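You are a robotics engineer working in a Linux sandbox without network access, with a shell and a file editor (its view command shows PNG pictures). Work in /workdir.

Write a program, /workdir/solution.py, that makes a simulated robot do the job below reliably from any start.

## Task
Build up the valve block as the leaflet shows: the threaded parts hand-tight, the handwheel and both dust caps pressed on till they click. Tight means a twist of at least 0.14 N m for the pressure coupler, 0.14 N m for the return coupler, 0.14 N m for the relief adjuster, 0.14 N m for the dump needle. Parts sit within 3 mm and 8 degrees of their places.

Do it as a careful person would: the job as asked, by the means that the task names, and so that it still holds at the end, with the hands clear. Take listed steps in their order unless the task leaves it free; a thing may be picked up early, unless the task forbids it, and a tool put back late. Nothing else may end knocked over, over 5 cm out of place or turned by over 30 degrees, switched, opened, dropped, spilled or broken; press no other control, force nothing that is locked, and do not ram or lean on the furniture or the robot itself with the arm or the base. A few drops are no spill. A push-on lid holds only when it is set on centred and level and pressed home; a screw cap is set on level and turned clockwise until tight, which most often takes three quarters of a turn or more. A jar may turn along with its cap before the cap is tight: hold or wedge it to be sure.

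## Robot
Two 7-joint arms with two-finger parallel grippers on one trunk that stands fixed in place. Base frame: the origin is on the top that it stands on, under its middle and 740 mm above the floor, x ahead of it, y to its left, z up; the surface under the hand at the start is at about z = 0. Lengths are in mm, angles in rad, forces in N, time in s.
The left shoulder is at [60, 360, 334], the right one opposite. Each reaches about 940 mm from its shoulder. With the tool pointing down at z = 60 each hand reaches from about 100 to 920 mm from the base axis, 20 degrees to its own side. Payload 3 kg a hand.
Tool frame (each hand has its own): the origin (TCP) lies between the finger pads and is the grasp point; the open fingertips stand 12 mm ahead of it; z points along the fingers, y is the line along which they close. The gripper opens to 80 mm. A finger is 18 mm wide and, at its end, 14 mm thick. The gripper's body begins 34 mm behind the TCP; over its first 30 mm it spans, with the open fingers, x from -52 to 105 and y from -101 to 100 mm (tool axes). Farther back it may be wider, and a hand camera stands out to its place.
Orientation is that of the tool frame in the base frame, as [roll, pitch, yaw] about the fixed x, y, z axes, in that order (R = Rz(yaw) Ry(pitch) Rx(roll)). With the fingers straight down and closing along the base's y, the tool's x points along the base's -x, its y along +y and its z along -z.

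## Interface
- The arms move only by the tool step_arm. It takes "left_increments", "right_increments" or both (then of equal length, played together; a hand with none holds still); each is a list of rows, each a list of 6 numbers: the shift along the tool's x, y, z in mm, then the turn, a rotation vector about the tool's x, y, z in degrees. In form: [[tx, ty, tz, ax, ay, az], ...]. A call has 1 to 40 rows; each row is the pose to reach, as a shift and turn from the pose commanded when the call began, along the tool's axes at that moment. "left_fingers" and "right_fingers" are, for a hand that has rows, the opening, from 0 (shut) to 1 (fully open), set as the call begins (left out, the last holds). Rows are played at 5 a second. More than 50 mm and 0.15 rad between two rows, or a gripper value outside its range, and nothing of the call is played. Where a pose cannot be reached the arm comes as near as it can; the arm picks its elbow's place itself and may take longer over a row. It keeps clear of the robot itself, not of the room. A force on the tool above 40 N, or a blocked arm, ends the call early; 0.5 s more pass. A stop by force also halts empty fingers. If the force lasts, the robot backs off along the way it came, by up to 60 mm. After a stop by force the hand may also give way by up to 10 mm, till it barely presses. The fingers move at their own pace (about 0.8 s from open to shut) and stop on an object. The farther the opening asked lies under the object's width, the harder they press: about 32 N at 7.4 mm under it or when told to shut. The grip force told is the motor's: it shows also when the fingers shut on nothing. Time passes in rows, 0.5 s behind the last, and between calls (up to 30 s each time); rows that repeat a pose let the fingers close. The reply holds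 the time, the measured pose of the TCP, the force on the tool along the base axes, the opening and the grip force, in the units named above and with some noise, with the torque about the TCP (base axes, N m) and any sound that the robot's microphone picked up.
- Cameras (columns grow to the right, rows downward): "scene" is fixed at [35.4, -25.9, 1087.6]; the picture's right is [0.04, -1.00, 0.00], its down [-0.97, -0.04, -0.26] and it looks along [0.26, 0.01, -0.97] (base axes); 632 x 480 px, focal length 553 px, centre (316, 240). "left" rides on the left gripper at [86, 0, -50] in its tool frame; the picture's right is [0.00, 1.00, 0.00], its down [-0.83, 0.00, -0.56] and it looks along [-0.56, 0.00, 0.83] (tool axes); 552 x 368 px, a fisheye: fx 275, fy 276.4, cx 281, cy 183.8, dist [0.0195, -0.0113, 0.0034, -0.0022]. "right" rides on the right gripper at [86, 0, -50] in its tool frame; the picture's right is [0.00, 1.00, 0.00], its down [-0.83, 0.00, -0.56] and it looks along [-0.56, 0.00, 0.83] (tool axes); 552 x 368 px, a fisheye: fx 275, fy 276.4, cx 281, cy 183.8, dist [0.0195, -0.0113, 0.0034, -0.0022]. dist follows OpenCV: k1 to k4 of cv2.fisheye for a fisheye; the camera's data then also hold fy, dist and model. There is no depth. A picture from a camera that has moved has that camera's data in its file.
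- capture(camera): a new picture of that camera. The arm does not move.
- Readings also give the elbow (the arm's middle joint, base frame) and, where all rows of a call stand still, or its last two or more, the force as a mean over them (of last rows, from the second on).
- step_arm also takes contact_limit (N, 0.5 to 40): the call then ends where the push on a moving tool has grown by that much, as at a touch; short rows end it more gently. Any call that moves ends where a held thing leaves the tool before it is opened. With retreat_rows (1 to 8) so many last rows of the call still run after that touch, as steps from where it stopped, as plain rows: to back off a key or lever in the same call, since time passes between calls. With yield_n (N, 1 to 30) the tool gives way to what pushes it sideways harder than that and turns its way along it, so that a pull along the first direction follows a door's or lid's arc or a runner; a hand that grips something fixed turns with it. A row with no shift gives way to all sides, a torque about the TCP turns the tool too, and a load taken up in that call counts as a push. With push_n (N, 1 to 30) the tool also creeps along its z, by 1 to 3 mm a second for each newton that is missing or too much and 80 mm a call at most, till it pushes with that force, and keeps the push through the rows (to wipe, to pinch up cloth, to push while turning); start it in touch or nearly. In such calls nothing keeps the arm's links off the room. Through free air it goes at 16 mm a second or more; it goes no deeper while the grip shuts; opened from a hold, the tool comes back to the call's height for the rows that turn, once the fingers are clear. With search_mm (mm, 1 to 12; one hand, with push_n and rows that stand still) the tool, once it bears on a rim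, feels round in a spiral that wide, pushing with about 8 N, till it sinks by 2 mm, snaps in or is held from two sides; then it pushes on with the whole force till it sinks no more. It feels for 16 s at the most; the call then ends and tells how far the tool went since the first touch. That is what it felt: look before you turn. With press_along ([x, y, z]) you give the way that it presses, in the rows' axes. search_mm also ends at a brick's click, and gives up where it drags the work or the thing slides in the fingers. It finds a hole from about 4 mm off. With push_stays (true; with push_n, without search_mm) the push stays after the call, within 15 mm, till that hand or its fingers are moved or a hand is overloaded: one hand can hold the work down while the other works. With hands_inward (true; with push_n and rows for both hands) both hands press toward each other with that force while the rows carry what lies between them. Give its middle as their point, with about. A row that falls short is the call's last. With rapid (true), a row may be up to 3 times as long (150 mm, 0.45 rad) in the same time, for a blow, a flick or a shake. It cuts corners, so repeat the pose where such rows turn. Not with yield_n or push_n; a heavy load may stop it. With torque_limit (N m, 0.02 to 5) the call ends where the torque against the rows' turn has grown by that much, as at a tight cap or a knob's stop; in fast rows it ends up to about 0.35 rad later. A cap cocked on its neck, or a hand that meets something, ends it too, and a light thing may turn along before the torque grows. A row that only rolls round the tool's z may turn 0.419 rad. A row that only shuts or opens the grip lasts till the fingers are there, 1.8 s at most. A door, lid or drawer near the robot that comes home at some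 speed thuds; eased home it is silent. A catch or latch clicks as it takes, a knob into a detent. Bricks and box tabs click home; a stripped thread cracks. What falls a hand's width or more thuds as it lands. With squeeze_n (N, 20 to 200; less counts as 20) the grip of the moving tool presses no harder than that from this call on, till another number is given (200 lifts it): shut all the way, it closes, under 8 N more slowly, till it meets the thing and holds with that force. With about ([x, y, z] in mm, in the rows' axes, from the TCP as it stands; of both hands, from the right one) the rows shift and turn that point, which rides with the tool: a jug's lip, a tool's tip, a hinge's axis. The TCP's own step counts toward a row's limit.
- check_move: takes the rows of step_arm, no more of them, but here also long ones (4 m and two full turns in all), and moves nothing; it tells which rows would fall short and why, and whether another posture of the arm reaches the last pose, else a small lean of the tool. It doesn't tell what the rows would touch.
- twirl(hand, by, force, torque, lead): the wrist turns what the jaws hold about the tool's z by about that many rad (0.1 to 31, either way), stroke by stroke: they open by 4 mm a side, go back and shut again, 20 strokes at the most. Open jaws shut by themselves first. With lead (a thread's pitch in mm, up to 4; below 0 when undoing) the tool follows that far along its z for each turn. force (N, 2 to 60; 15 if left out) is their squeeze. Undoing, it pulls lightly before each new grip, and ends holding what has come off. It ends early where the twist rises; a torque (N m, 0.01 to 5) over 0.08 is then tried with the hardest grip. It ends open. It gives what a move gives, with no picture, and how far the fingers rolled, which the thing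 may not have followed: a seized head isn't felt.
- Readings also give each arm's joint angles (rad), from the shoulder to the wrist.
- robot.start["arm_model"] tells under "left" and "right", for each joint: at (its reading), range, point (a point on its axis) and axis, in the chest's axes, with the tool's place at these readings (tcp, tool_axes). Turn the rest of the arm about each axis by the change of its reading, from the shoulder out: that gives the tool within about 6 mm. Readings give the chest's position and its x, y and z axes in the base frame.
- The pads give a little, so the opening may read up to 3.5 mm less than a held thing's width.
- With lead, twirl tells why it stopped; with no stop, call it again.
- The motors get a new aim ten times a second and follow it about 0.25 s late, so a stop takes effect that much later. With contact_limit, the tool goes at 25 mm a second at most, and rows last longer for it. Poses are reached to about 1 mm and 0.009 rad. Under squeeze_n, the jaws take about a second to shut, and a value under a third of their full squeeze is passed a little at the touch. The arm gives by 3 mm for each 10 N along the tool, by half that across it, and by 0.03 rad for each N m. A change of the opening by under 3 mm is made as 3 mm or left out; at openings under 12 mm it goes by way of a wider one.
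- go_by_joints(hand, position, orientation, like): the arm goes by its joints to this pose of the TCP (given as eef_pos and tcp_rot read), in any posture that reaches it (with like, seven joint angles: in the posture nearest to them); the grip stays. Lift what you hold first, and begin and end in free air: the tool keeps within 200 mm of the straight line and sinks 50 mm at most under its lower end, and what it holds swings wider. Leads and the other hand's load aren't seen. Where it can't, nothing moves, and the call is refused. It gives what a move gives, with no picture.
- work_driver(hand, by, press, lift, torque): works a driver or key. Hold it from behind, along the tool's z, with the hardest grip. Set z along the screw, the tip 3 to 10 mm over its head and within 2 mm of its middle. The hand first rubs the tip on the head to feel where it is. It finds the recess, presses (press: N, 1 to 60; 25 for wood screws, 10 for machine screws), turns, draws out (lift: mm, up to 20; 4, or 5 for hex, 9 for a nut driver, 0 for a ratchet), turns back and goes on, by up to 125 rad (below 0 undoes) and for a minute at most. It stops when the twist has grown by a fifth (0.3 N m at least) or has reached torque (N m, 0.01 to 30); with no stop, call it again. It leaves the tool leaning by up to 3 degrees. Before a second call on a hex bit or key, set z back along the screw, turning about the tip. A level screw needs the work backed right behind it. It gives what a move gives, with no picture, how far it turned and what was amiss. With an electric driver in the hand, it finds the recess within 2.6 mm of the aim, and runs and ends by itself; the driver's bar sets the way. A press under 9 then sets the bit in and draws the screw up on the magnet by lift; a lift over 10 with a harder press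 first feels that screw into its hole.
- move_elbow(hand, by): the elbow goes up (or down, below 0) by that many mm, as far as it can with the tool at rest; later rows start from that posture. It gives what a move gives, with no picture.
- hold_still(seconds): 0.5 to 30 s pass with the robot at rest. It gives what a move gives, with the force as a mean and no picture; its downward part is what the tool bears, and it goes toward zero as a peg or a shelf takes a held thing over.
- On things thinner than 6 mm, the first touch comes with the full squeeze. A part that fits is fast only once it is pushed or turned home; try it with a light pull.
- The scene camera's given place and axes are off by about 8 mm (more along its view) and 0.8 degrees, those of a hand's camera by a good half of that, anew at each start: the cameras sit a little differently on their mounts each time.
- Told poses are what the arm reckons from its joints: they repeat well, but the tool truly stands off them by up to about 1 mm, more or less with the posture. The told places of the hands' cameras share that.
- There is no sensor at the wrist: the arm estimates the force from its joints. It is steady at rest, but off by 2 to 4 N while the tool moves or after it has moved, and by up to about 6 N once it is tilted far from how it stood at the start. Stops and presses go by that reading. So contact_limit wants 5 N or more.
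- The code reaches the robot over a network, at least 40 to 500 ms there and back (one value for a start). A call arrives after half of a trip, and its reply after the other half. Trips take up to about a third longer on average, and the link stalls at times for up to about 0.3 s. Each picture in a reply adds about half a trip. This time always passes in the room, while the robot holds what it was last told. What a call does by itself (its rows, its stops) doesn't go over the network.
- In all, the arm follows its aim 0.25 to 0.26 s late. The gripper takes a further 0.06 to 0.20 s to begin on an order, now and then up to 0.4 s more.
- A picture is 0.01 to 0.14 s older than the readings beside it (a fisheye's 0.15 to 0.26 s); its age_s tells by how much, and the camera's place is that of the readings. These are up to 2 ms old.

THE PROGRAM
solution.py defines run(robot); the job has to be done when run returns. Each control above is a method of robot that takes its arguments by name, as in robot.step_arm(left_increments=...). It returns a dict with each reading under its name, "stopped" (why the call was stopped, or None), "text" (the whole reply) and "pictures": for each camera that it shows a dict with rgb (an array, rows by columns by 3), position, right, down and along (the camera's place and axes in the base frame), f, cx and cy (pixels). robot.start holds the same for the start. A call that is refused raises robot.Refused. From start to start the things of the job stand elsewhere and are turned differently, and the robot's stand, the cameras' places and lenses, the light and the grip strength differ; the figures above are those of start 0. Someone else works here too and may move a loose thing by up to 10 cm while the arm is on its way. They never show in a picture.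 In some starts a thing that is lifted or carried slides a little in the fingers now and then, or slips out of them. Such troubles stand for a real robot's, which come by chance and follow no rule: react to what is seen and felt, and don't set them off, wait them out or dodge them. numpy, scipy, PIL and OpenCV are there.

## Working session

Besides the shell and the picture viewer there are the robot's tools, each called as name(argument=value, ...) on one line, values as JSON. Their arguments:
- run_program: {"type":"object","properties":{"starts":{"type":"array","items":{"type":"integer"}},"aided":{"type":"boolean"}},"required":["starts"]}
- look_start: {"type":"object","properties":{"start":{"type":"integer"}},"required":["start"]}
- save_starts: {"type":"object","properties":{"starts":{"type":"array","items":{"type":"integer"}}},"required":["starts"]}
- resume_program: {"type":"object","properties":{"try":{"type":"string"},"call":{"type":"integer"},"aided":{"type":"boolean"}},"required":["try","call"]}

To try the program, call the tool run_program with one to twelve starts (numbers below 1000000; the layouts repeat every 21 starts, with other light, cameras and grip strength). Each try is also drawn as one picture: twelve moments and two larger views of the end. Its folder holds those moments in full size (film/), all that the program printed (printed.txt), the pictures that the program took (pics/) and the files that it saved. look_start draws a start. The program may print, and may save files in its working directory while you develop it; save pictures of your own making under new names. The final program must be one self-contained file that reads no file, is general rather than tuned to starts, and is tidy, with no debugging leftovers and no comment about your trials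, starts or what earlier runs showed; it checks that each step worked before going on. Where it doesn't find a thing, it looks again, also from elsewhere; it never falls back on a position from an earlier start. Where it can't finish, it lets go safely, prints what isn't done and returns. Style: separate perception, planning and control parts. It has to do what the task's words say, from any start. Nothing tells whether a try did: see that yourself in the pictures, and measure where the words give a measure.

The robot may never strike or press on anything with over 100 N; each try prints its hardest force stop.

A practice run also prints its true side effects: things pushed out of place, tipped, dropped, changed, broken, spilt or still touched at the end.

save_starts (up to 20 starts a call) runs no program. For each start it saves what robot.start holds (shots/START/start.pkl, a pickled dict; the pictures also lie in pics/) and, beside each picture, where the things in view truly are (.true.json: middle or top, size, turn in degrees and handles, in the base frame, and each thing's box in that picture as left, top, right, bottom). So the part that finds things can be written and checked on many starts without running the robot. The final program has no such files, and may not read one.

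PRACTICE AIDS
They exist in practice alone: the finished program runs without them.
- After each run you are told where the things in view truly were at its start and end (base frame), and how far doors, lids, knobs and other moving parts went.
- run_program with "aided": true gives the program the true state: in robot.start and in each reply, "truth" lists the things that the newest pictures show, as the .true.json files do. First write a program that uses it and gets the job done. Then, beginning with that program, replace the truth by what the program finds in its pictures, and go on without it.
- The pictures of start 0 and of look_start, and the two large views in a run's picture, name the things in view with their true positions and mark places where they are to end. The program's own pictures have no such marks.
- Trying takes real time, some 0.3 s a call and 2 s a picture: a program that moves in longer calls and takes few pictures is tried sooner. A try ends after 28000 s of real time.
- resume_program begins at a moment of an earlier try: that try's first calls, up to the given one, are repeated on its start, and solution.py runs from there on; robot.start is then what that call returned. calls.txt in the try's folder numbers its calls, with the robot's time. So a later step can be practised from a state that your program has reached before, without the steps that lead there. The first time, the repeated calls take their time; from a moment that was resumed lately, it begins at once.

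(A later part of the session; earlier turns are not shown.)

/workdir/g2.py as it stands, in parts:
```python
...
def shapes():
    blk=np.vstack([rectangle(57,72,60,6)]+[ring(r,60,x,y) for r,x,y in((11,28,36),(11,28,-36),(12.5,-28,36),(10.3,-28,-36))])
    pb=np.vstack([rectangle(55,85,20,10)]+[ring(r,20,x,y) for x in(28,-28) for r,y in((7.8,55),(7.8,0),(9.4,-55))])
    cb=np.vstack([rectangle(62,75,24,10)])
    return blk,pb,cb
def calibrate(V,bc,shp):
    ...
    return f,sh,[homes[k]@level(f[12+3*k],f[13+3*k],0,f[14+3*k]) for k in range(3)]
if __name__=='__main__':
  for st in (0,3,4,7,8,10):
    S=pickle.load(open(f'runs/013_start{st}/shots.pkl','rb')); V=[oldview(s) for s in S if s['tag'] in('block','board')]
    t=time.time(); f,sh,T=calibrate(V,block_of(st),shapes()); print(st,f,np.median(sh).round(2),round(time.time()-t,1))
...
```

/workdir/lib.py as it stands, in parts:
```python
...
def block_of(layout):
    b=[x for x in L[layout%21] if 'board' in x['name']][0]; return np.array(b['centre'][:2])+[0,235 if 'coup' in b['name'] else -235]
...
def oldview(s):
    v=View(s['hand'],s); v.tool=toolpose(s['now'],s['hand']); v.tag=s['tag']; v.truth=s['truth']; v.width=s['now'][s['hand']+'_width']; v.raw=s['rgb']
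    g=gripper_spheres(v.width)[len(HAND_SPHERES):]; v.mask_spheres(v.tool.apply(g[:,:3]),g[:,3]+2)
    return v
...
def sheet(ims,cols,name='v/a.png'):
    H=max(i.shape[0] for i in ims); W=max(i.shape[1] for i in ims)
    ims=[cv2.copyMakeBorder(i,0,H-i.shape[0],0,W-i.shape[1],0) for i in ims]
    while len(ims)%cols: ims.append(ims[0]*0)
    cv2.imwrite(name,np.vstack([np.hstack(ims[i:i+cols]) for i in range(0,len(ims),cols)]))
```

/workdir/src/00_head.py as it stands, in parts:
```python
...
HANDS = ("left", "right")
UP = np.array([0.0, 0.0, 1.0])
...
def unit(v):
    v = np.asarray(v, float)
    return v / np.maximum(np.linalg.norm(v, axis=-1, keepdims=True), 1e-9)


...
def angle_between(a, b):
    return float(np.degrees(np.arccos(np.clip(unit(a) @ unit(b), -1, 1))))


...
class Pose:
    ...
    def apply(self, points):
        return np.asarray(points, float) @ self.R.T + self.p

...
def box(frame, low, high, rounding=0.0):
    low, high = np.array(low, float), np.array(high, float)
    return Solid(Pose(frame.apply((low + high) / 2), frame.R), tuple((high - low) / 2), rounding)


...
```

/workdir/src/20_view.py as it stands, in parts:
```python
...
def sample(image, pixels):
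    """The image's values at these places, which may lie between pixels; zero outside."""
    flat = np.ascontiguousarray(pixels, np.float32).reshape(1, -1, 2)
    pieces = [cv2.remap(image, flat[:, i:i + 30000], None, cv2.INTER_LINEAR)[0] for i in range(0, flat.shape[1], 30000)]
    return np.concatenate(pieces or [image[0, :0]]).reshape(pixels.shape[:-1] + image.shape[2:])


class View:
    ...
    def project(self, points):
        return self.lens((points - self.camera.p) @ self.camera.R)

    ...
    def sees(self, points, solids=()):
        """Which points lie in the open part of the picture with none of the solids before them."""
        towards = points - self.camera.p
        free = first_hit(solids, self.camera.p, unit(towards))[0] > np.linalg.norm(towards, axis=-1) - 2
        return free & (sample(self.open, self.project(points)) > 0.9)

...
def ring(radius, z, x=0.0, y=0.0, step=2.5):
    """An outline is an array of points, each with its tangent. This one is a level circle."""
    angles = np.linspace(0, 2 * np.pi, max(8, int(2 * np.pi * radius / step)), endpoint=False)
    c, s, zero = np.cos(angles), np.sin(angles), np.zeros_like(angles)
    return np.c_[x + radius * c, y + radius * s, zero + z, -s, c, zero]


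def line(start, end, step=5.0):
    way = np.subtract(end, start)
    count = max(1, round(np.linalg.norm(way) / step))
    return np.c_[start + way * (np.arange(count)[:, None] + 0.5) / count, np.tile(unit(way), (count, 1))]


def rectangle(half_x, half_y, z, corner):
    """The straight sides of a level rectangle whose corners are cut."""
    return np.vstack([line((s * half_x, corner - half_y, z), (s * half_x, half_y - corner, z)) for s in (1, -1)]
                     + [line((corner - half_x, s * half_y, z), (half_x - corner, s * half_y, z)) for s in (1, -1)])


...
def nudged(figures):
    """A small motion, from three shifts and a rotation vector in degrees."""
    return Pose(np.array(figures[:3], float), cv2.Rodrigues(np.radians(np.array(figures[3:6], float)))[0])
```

View /workdir/v/a.png

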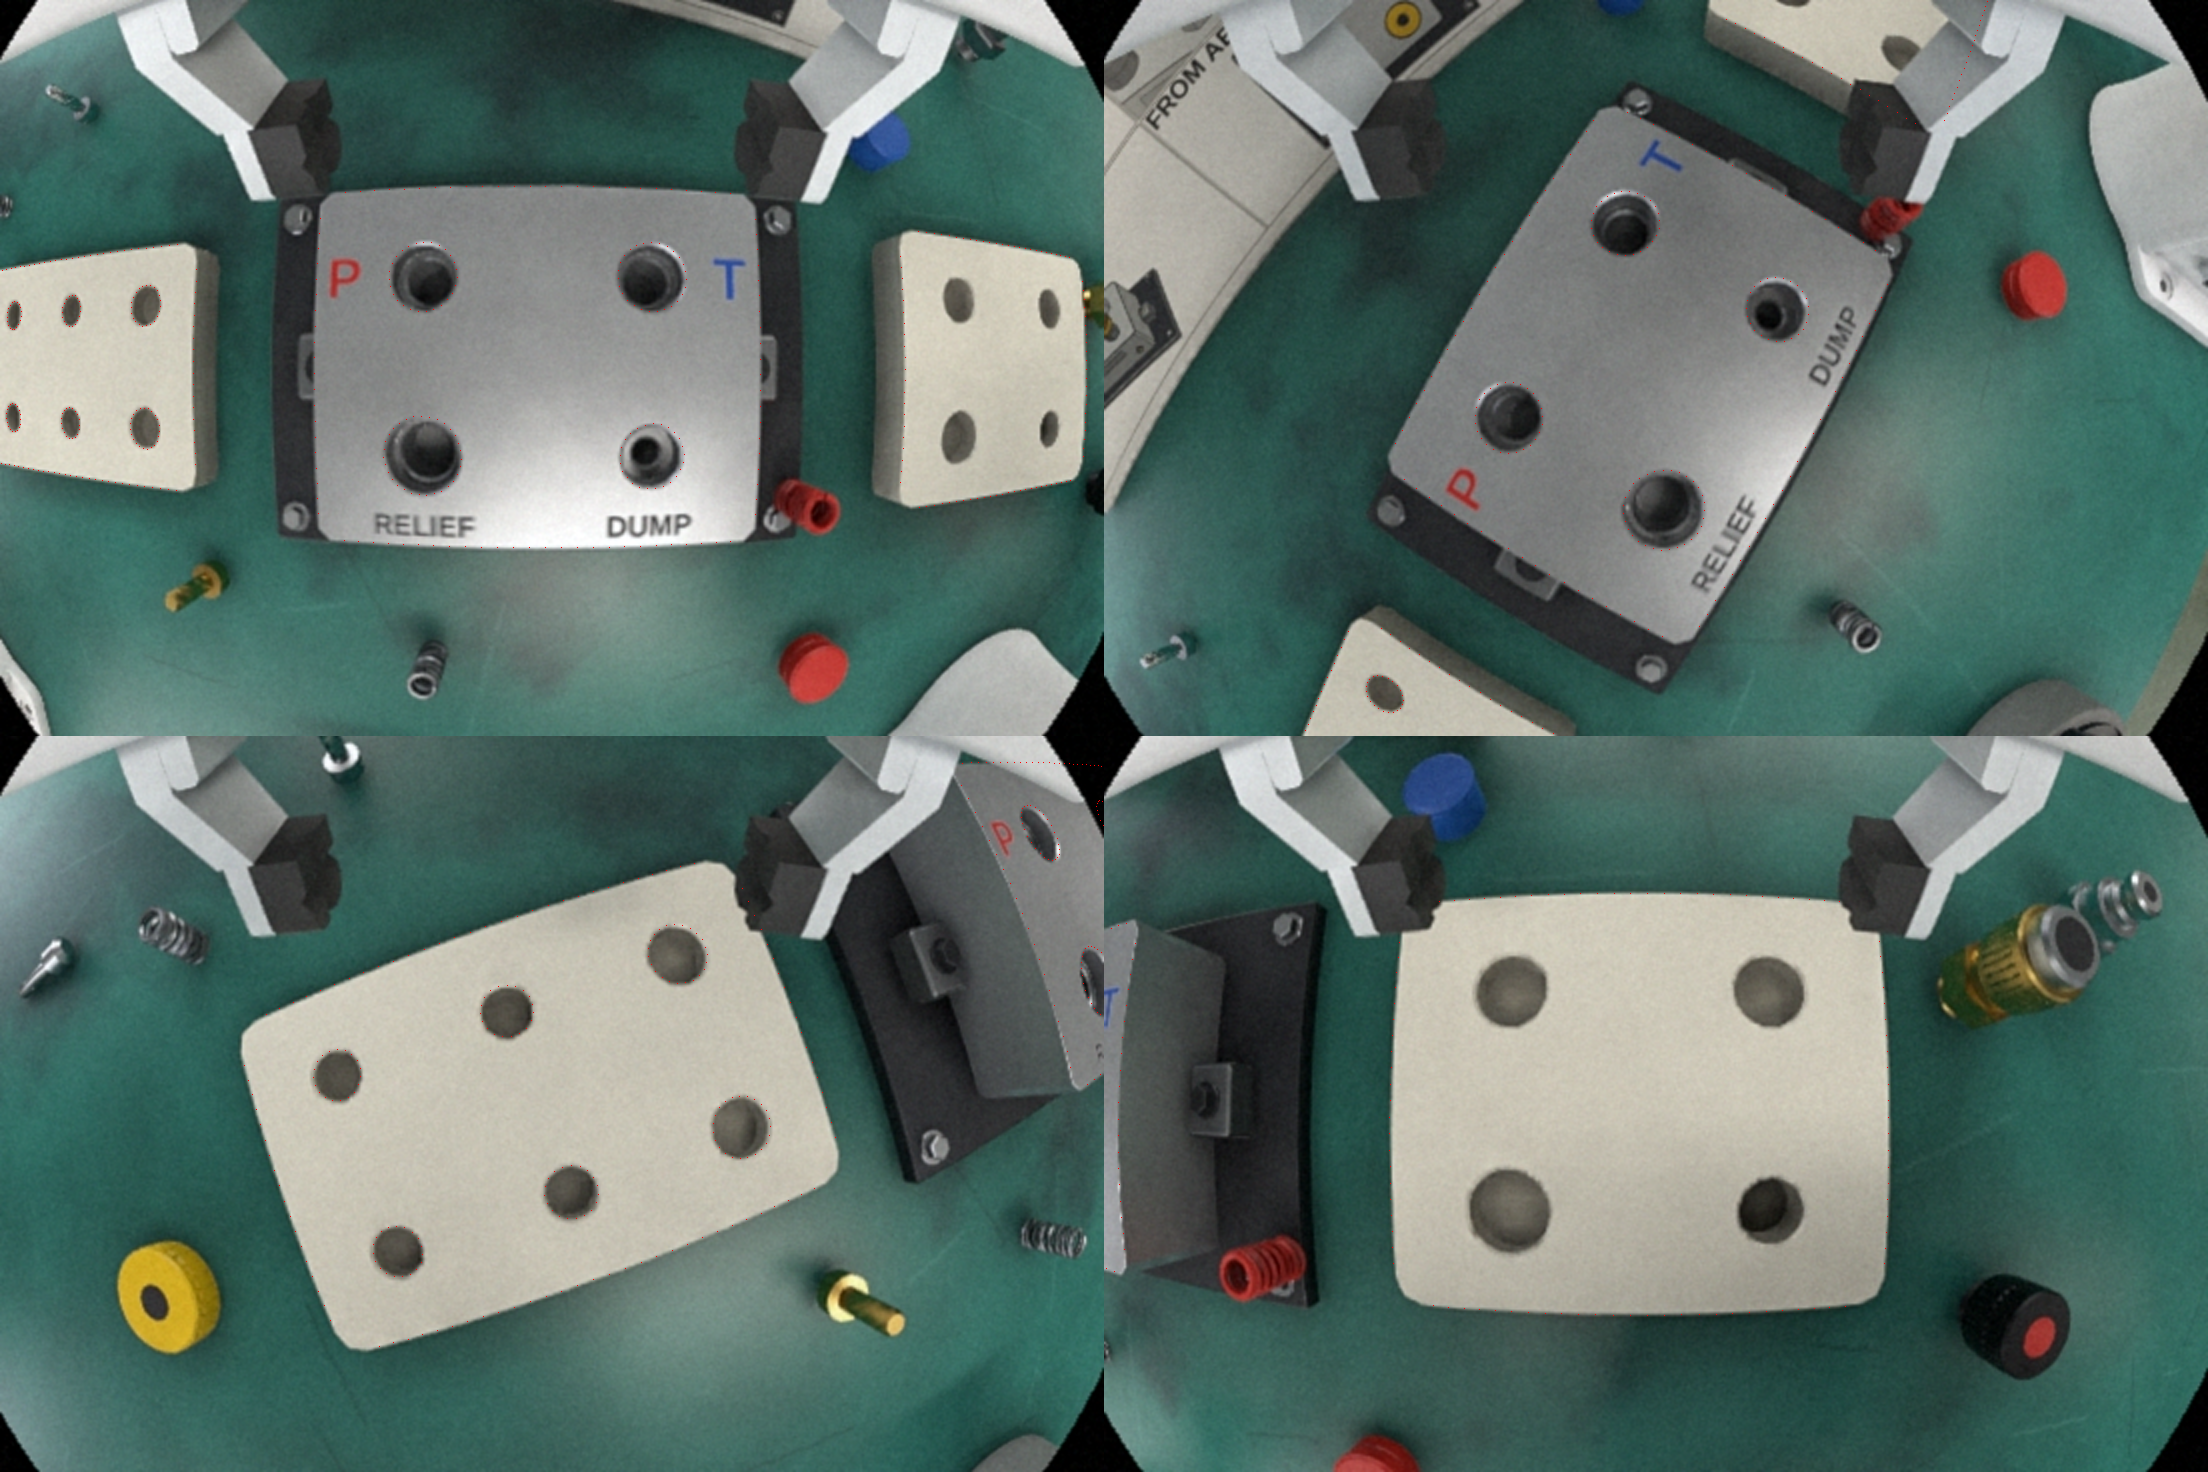

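```bash
cd /workdir && cat > g3.py <<'E'
from g2 import *
ALL=[]
for st in (0,3,4,7,8,10):
    S=pickle.load(open(f'runs/013_start{st}/shots.pkl','rb')); V=[oldview(s) for s in S]
    f,sh,T=calibrate([v for v in V if v.tag in('block','board')],block_of(st),shapes())
    for v in V: i=HANDS.index(v.name); v.camera=v.told@nudged(f[6*i:6*i+6]); v.T=T; v.st=st
    ALL+=V
def stack(k,o,a,b,w,h,normal,mincos=0.5,maxd=260,sol=lambda v:[box(v.T[0],(-56,-71,0),(56,71,59))],frame=None):
    i,j=np.meshgrid(np.arange(w),np.arange(h)); P=np.array(o)+i[...,None]*np.array(a)+j[...,None]*np.array(b); acc=[]
    for v in ALL:
        F=frame(v) if frame else v.T[k]
        W=F.apply(P); c=W[h//2,w//2]; d=v.camera.p-c
        if np.linalg.norm(d)>maxd or unit(d)@(F.R@normal)<mincos: continue
        ok=v.sees(W[::4,::4],sol(v))
        if ok.mean()<0.4: continue
        im=sample(v.rgb,v.project(W)); im[~np.repeat(np.repeat(ok,4,0),4,1)[:h,:w]]=np.nan; acc.append(im.astype('f2'))
        if len(acc)>24: break
    import warnings; warnings.simplefilter('ignore')
    return np.nan_to_num(np.nanmedian(np.array(acc,'f4'),0)),len(acc)
def ticks(im,k,x0,sx,y0,sy,step=10):
    im=np.clip(255*(im[...,::-1]/255)**0.7,0,255).astype('u1').copy()
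    for t in range(-300,300,step):
        u=int((t-x0)*sx*k); cv2.line(im,(u,0),(u,8),(0,255,255)); cv2.putText(im,str(t),(u-8,20),0,0.35,(0,255,255))
        u=int((t-y0)*sy*k); cv2.line(im,(0,u),(8,u),(0,255,255)); cv2.putText(im,str(t),(10,u+4),0,0.35,(0,255,255))
    return im
if __name__=='__main__':
    def radial(k,x,y,z,r0):
        rs=np.arange(r0-2.5,r0+2.5,0.1); an=np.linspace(0,6.283,24,endpoint=False); res=[]
        for v in ALL:
            if v.tag not in('block','board'): continue
            P=v.T[k].apply(np.stack([x+rs[:,None]*np.cos(an),y+rs[:,None]*np.sin(an),0*rs[:,None]*an+z],-1)); d=v.camera.p-P[0,0]
            if np.linalg.norm(d)>210 or unit(d)[2]<0.75 or not v.sees(P[-1]).all(): continue
            g=np.abs(np.diff(sample(v.rgb,v.project(P)).sum(-1),axis=0)); g=ndimage.gaussian_filter1d(g,2,axis=0); res.append(rs[g.argmax(0)]+0.05)
        m=np.median(res,0); return np.array([x+2*(m*np.cos(an)).mean(),y+2*(m*np.sin(an)).mean(),m.mean(),len(res)])
    for a in ((0,28,36,60,11),(0,28,-36,60,11),(0,-28,36,60,12.5),(0,-28,-36,60,10.3),(1,28,55,20,7.8),(1,-28,0,20,7.8),(1,-28,-55,20,9.4),(1,28,-55,20,9.4),(2,32,38,24,10),(2,32,-38,24,10),(2,-32,38,24,11.5),(2,-32,-38,24,9.3)): print(a,radial(*a))
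    k=4; ims=[]
    for z in (10,30):
        im,n=stack(0,(80,125,z),(0,-1/k,0),(-1/k,0,0),250*k,160*k,UP,0.6,230); ims.append(ticks(im,k,125,-1,80,-1))
    im,n=stack(0,(-57,125,70),(0,-1/k,0),(0,0,-1/k),250*k,80*k,np.array([-1.,0,0]),0.3,300,lambda v:[]); ims.append(ticks(im,k,125,-1,70,-1))
    sheet(ims,1)
E
python g3.py
```

```text
(0, 28, 36, 60, 11) [27.6  35.8  10.23 36.  ]
(0, 28, -36, 60, 11) [ 27.64 -35.45  10.3   36.  ]
(0, -28, 36, 60, 12.5) [-28.11  35.86  11.9   57.  ]
(0, -28, -36, 60, 10.3) [-28.11 -35.41   9.53  57.  ]
(1, 28, 55, 20, 7.8) [27.8  54.82  7.66 12.  ]
(1, -28, 0, 20, 7.8) [-27.88   0.25   7.65  12.  ]
(1, -28, -55, 20, 9.4) [-27.85 -54.38   9.16  12.  ]
(1, 28, -55, 20, 9.4) [ 27.79 -54.36   9.15  12.  ]
(2, 32, 38, 24, 10) [31.73 37.39 10.66 12.  ]
(2, 32, -38, 24, 10) [ 31.75 -38.    10.65  12.  ]
(2, -32, 38, 24, 11.5) [-31.92  37.49  12.2   12.  ]
(2, -32, -38, 24, 9.3) [-31.84 -37.97   9.59  12.  ]Traceback (most recent call last):
  File "/workdir/g3.py", line 38, in <module>
    im,n=stack(0,(80,125,z),(0,-1/k,0),(-1/k,0,0),250*k,160*k,UP,0.6,230); ims.append(ticks(im,k,125,-1,80,-1))
                                                                                      ~~~~~^^^^^^^^^^^^^^^^^^^
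  File "/workdir/g3.py", line 21, in ticks
    im=np.clip(255*(im[...,::-1]/255)**0.7,0,255).astype('u1').copy()
                    ~~^^^^^^^^^^
IndexError: invalid index to scalar variable.
```

View /workdir/v/a.png

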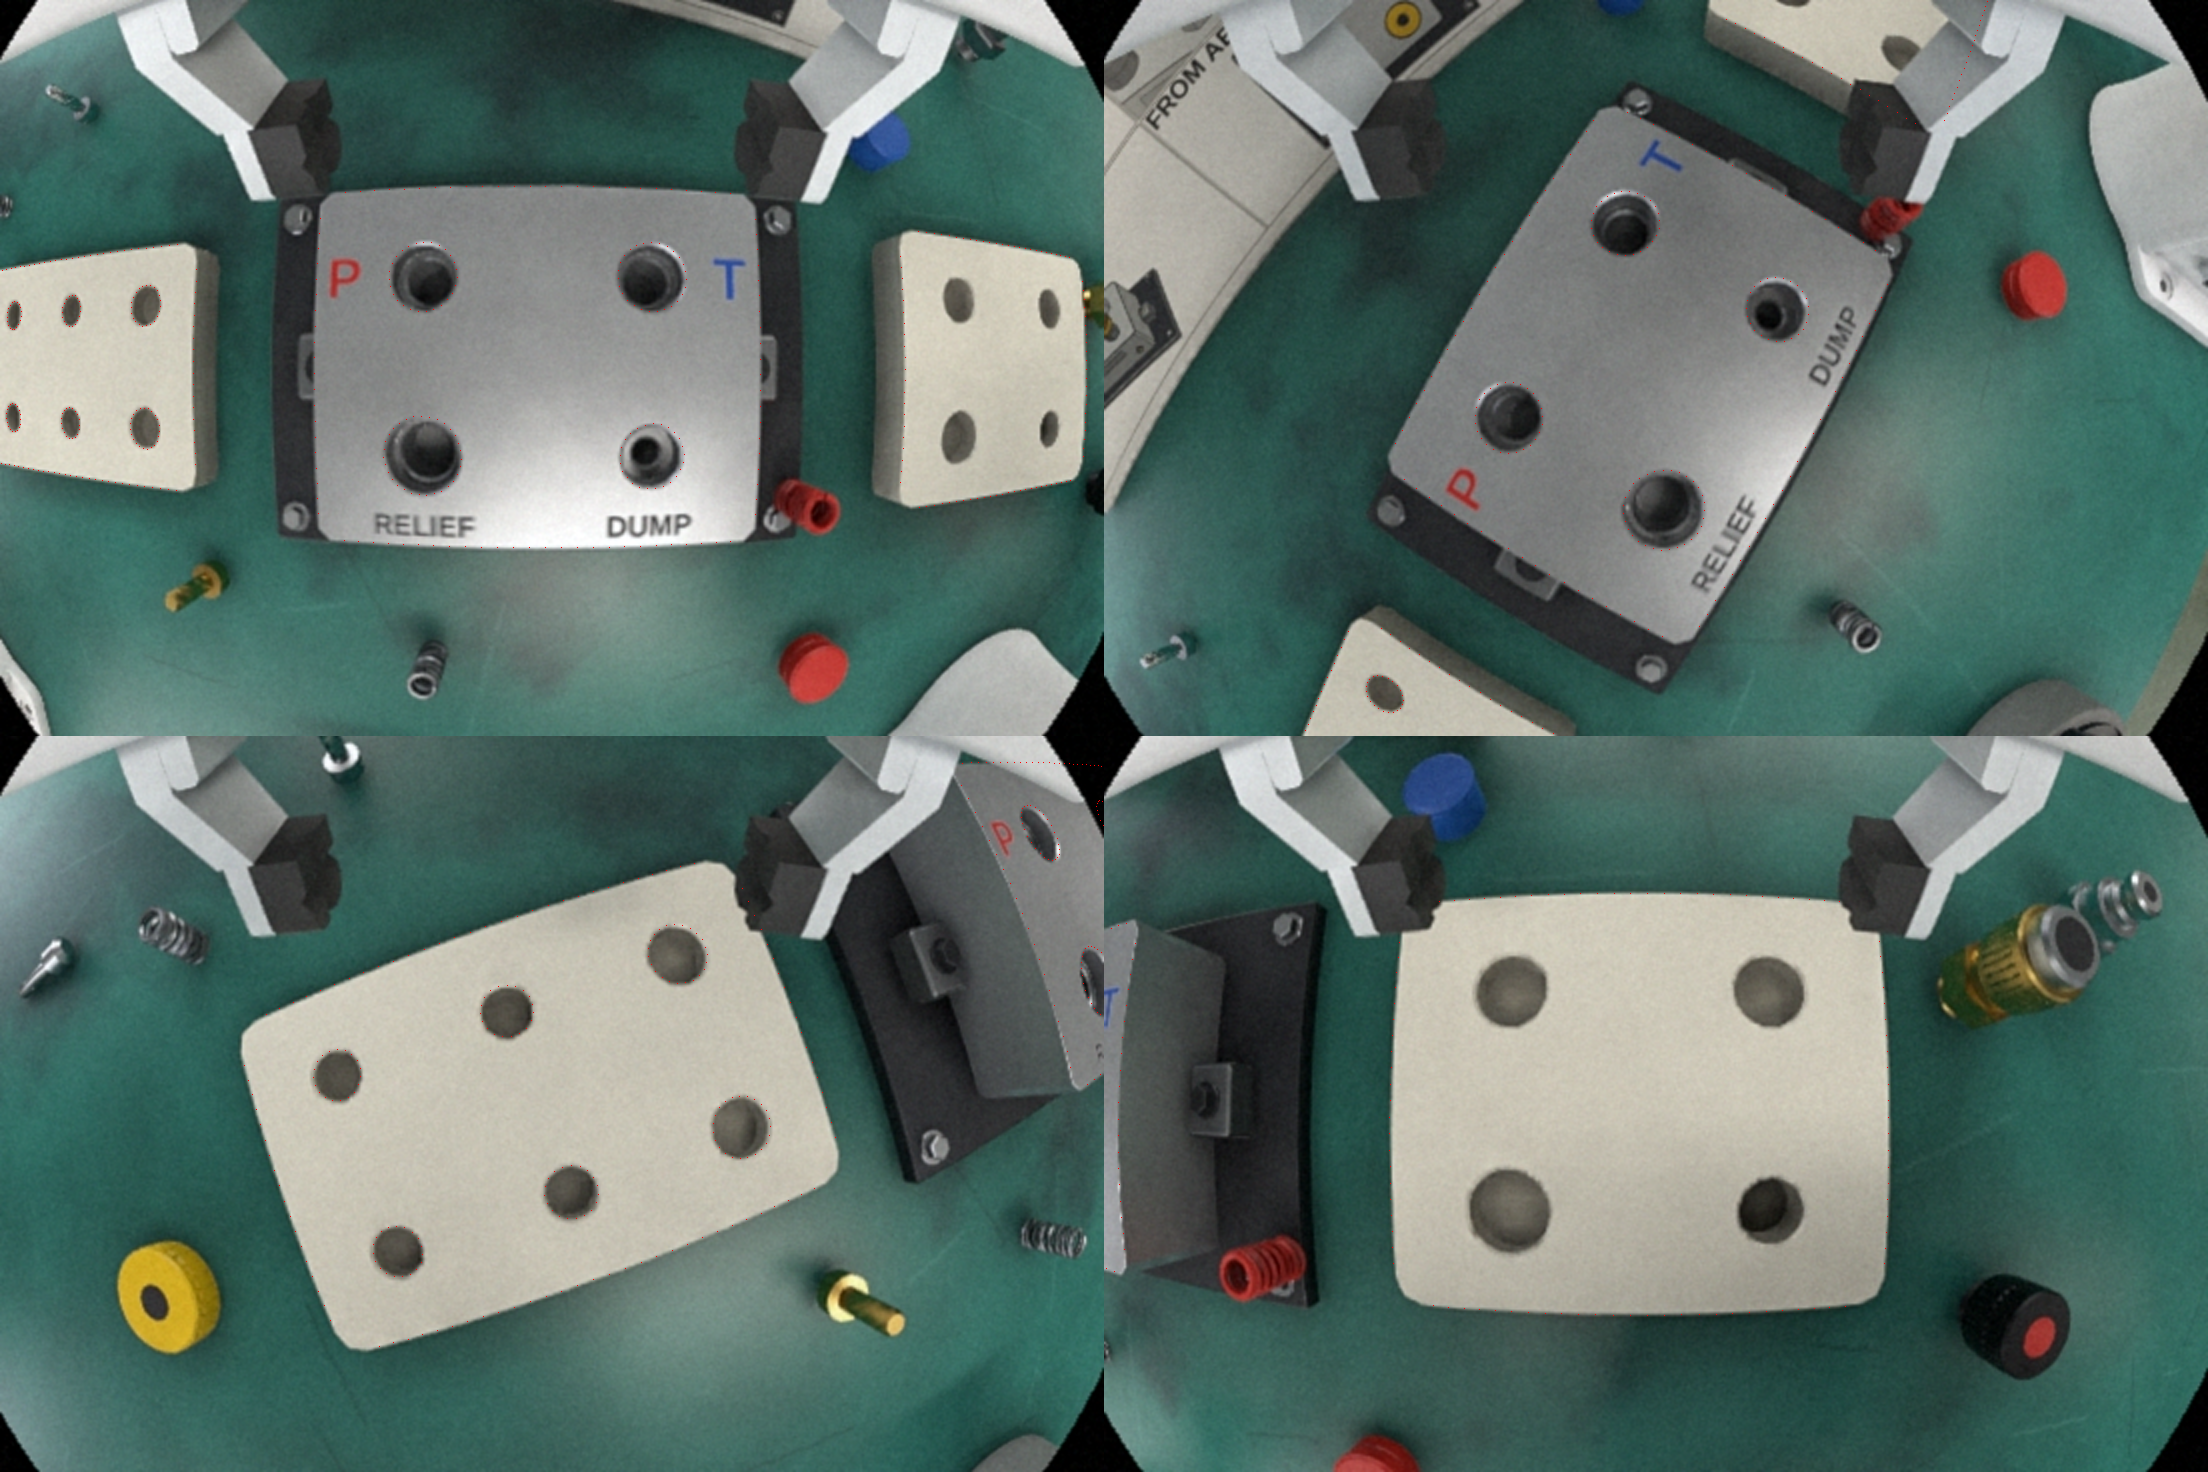

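```bash
cd /workdir && rm v/a.png && python - <<'E'
s=open('g2.py').read()
s=s.replace("((11,28,36),(11,28,-36),(12.5,-28,36),(10.3,-28,-36))","((10.5,28,36),(10.5,28,-36),(12,-28,36),(9.6,-28,-36))").replace("((7.8,55),(7.8,0),(9.4,-55))","((7.7,55),(7.7,0),(9.2,-55))")
s=s.replace("rectangle(62,75,24,10)]","rectangle(62,75,24,10)]+[ring(r,24,x,y) for r,x,y in((10.7,32,38),(10.7,32,-38),(12.2,-32,38),(9.7,-32,-38))]")
s=s.replace("    return blk,pb,cb","    if os.environ.get('HOLES'): blk=blk[len(rectangle(57,72,60,6)):]\n    return blk,pb,cb")
open('g2.py','w').write(s)
s=open('g3.py').read()
s=s.replace("if ok.mean()<0.4","if ok.mean()<0.25").replace("UP,0.6,230","UP,0.6,330")
s=s.replace("    k=4; ims=[]","""    def side(k,axis,sg,d0,z):
        ds=np.arange(d0-2.5,d0+2.5,0.1); res=[]
        for v in ALL:
            if v.tag not in('block','board'): continue
            P=np.zeros((len(ds),9,3)); P[...,axis]=sg*ds[:,None]; P[...,1-axis]=np.linspace(-40,40,9); P[...,2]=z; P=v.T[k].apply(P); d=v.camera.p-P[25,4]
            if np.linalg.norm(d)>210 or unit(d)[2]<0.7 or not v.sees(P[-1]).all(): continue
            g=np.abs(np.diff(sample(v.rgb,v.project(P)).sum(-1),axis=0)); g=ndimage.gaussian_filter1d(g,2,axis=0); res.append(np.median(ds[g.argmax(0)]+0.05))
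        return np.percentile(res,[25,50,75]) if res else None
    for k,hs,z in((0,(57,72),60),(1,(55,85),20),(2,(62,75),24)): print(k,[side(k,a,sg,hs[a],z) for a in(0,1) for sg in(1,-1)])
    k=3; ims=[]""")
open('g3.py','w').write(s)
E
HOLES=1 python g3.py
```

```text
(0, 28, 36, 60, 11) [27.94 35.81 10.27 36.  ]
(0, 28, -36, 60, 11) [ 28.04 -35.72  10.36  36.  ]
(0, -28, 36, 60, 12.5) [-27.97  35.88  11.94  57.  ]
(0, -28, -36, 60, 10.3) [-27.93 -35.67   9.57  57.  ]
(1, 28, 55, 20, 7.8) [27.92 54.83  7.68 12.  ]
(1, -28, 0, 20, 7.8) [-27.92   0.07   7.65  12.  ]
(1, -28, -55, 20, 9.4) [-27.95 -54.78   9.21  12.  ]
(1, 28, -55, 20, 9.4) [ 27.9  -54.77   9.18  12.  ]
(2, 32, 38, 24, 10) [31.87 37.85 10.72 12.  ]
(2, 32, -38, 24, 10) [ 31.91 -37.86  10.7   12.  ]
(2, -32, 38, 24, 11.5) [-32.03  37.92  12.23  12.  ]
(2, -32, -38, 24, 9.3) [-31.93 -37.87   9.65  12.  ]
0 [array([57.45, 57.85, 58.05]), array([57.15, 57.35, 57.65]), array([72.15, 72.55, 72.77]), array([72.55, 72.65, 73.  ])]
1 [array([54.95, 55.2 , 55.4 ]), array([54.95, 55.1 , 55.35]), array([85.12, 85.25, 85.35]), array([85.05, 85.15, 85.22])]
2 [array([62.  , 62.15, 62.25]), array([62.03, 62.25, 62.28]), array([75.07, 75.2 , 75.35]), array([75.05, 75.15, 75.3 ])]
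```

View /workdir/v/a.png

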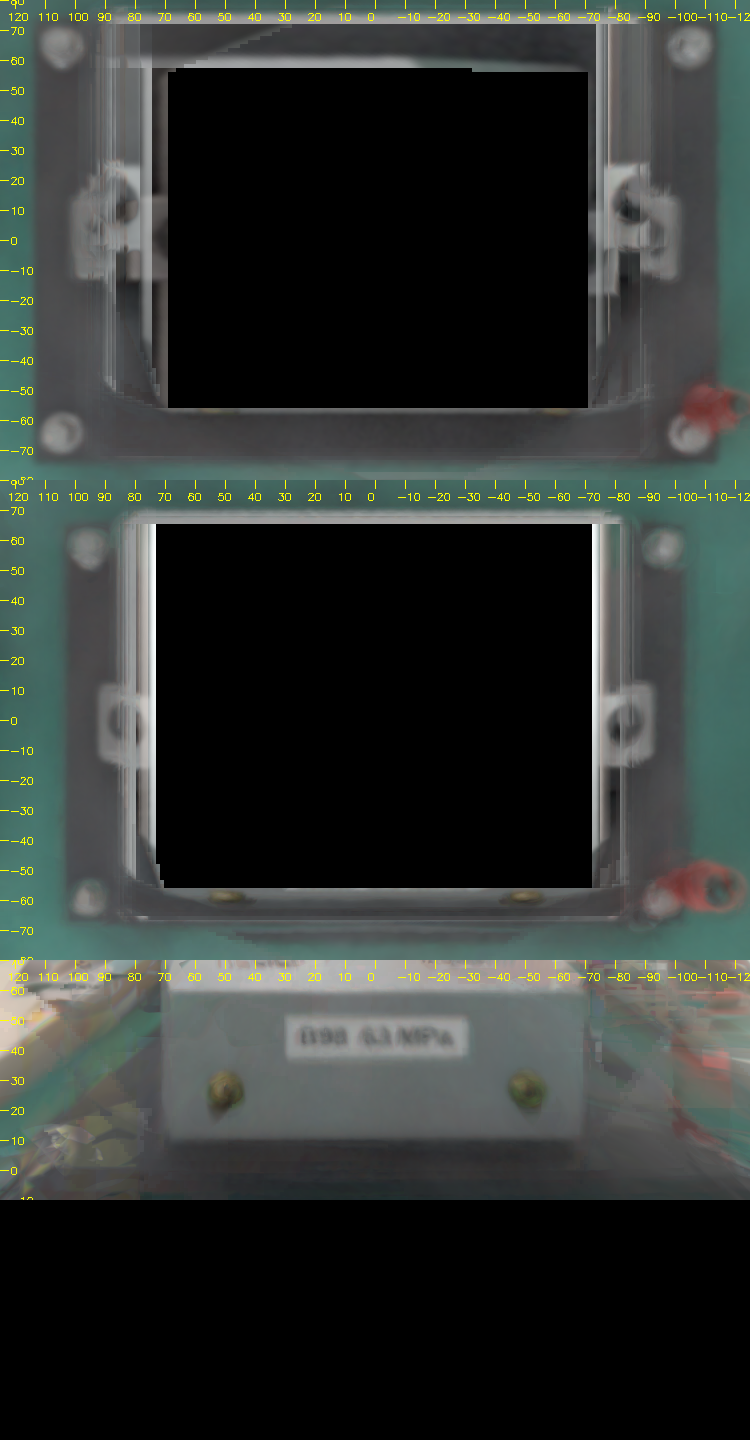

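```bash
cd /workdir && sed -i 's/rectangle(57,72,60,6)/rectangle(57.5,72.5,60,6)/g; s/((10.5,28,36),(10.5,28,-36)/((10.4,28,36),(10.4,28,-36)/' g2.py && cat > g4.py <<'E'
from g3 import *
names=['check poppet','relief poppet','check spring','relief spring','pressure coupler','return coupler','relief adjuster','dump needle','pressure dust cap','return dust cap','dump handwheel']
def target(v):
    n=v.tag.split(' ',1)[1]; c=[t for t in v.truth if t['name']==n]
    return min(c,key=lambda t:angle_between(t['centre']-v.camera.p,v.camera.z)) if c else None
if __name__=='__main__':
  ims=[]; k=6
  for n in names:
    c=[(v.camera.p[2]-target(v)['foot_top_z'][0],i) for i,v in enumerate(ALL) if v.tag=='side '+n and target(v) and target(v)['tilt']==0]
    print(n,np.round(sorted(c)).tolist())
    for _,i in sorted(c)[:1]:
        v=ALL[i]; t=target(v); c=np.array([*t['centre'][:2],t['foot_top_z'][0]]); d=c-v.camera.p; print('   eye',np.hypot(*d[:2]),-d[2]); d[2]=0; a=np.cross(unit(d),UP)
        i,j=np.meshgrid(np.arange(46*k),np.arange(80*k)); P=c+a*(i[...,None]/k-23)+UP*(72-j[...,None]/k)
        im=cv2.remap(v.raw,v.project(P).astype('f4'),None,cv2.INTER_CUBIC); ims.append(ticks(im,k,-23,1,72,-1,5))
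  sheet(ims,6)
E
python g4.py
```

```text
check poppet [[34.0, 224.0], [36.0, 119.0], [37.0, 13.0], [37.0, 11.0], [38.0, 147.0], [39.0, 73.0], [40.0, 75.0], [42.0, 173.0], [43.0, 277.0], [54.0, 225.0]]
   eye 80.51732288418064 34.26901769717674
relief poppet [[37.0, 14.0], [38.0, 153.0], [40.0, 77.0], [64.0, 175.0]]
   eye 79.88559666762613 36.77926451005208
check spring [[31.0, 120.0], [32.0, 12.0], [35.0, 74.0], [37.0, 279.0], [37.0, 278.0], [52.0, 39.0], [55.0, 76.0], [59.0, 174.0]]
   eye 89.99568693008155 31.00799799950564
relief spring [[29.0, 226.0], [30.0, 121.0], [32.0, 40.0], [35.0, 78.0], [35.0, 303.0], [36.0, 176.0]]
   eye 80.15294191722796 28.876674636840757
pressure coupler [[48.0, 122.0], [49.0, 41.0], [49.0, 304.0], [50.0, 98.0], [56.0, 200.0], [69.0, 259.0]]
   eye 89.16025384588349 48.02881277574322
return coupler [[44.0, 42.0], [44.0, 148.0], [51.0, 201.0]]
   eye 82.65732686300748 43.80678910136498
relief adjuster [[34.0, 260.0], [34.0, 306.0], [35.0, 43.0], [36.0, 149.0], [55.0, 99.0]]
   eye 84.59665229150963 34.07599833083957
dump needle [[44.0, 44.0], [45.0, 100.0], [45.0, 150.0], [52.0, 202.0], [65.0, 307.0]]
   eye 82.34180141423326 43.80650720622602
pressure dust cap [[24.0, 45.0], [25.0, 261.0], [25.0, 308.0], [26.0, 101.0], [33.0, 203.0], [45.0, 151.0]]
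   eye 82.56366574919133 24.108535861332733
return dust cap [[27.0, 309.0], [28.0, 102.0], [28.0, 152.0], [34.0, 204.0], [48.0, 46.0]]
   eye 86.04522152908196 27.47446642979418
dump handwheel [[22.0, 227.0], [23.0, 123.0], [24.0, 15.0], [28.0, 79.0], [30.0, 280.0]]
   eye 80.41893094417277 21.872398338936296
```

```bash
cd /workdir; ls; ls src dev runs; wc -l src/* dev/* lib.py g*.py
```

```text
dev
g1.py
g2.py
g3.py
g4.py
layouts.pkl
lib.py
pics
prof.py
runs
sheet.py
shots
show.py
solution.py
src
start0
t1.py
t2.py
t3.py
t4.py
v
dev:
base.py
cam.py
e1.py
e2.py
e3.py
e4.py
e5.py
e6.py
e7.py
e8.py
e9.py
kin.py
rig0.py

runs:
003_start0
004_start0
005_start0
006_start2
007_start0
008_start0
009_start20
010_start5
011_start0
012_start0
013_start0
013_start10
013_start3
013_start4
013_start7
013_start8

src:
00_head.py
20_view.py
40_kin.py
  128 src/00_head.py
  140 src/20_view.py
  202 src/40_kin.py
   41 dev/base.py
   34 dev/cam.py
   21 dev/e1.py
   19 dev/e2.py
   29 dev/e3.py
   14 dev/e4.py
   53 dev/e5.py
   42 dev/e6.py
   38 dev/e7.py
   58 dev/e8.py
   72 dev/e9.py
   29 dev/kin.py
   65 dev/rig0.py
   23 lib.py
   14 g1.py
   27 g2.py
   49 g3.py
   15 g4.py
 1113 total
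```

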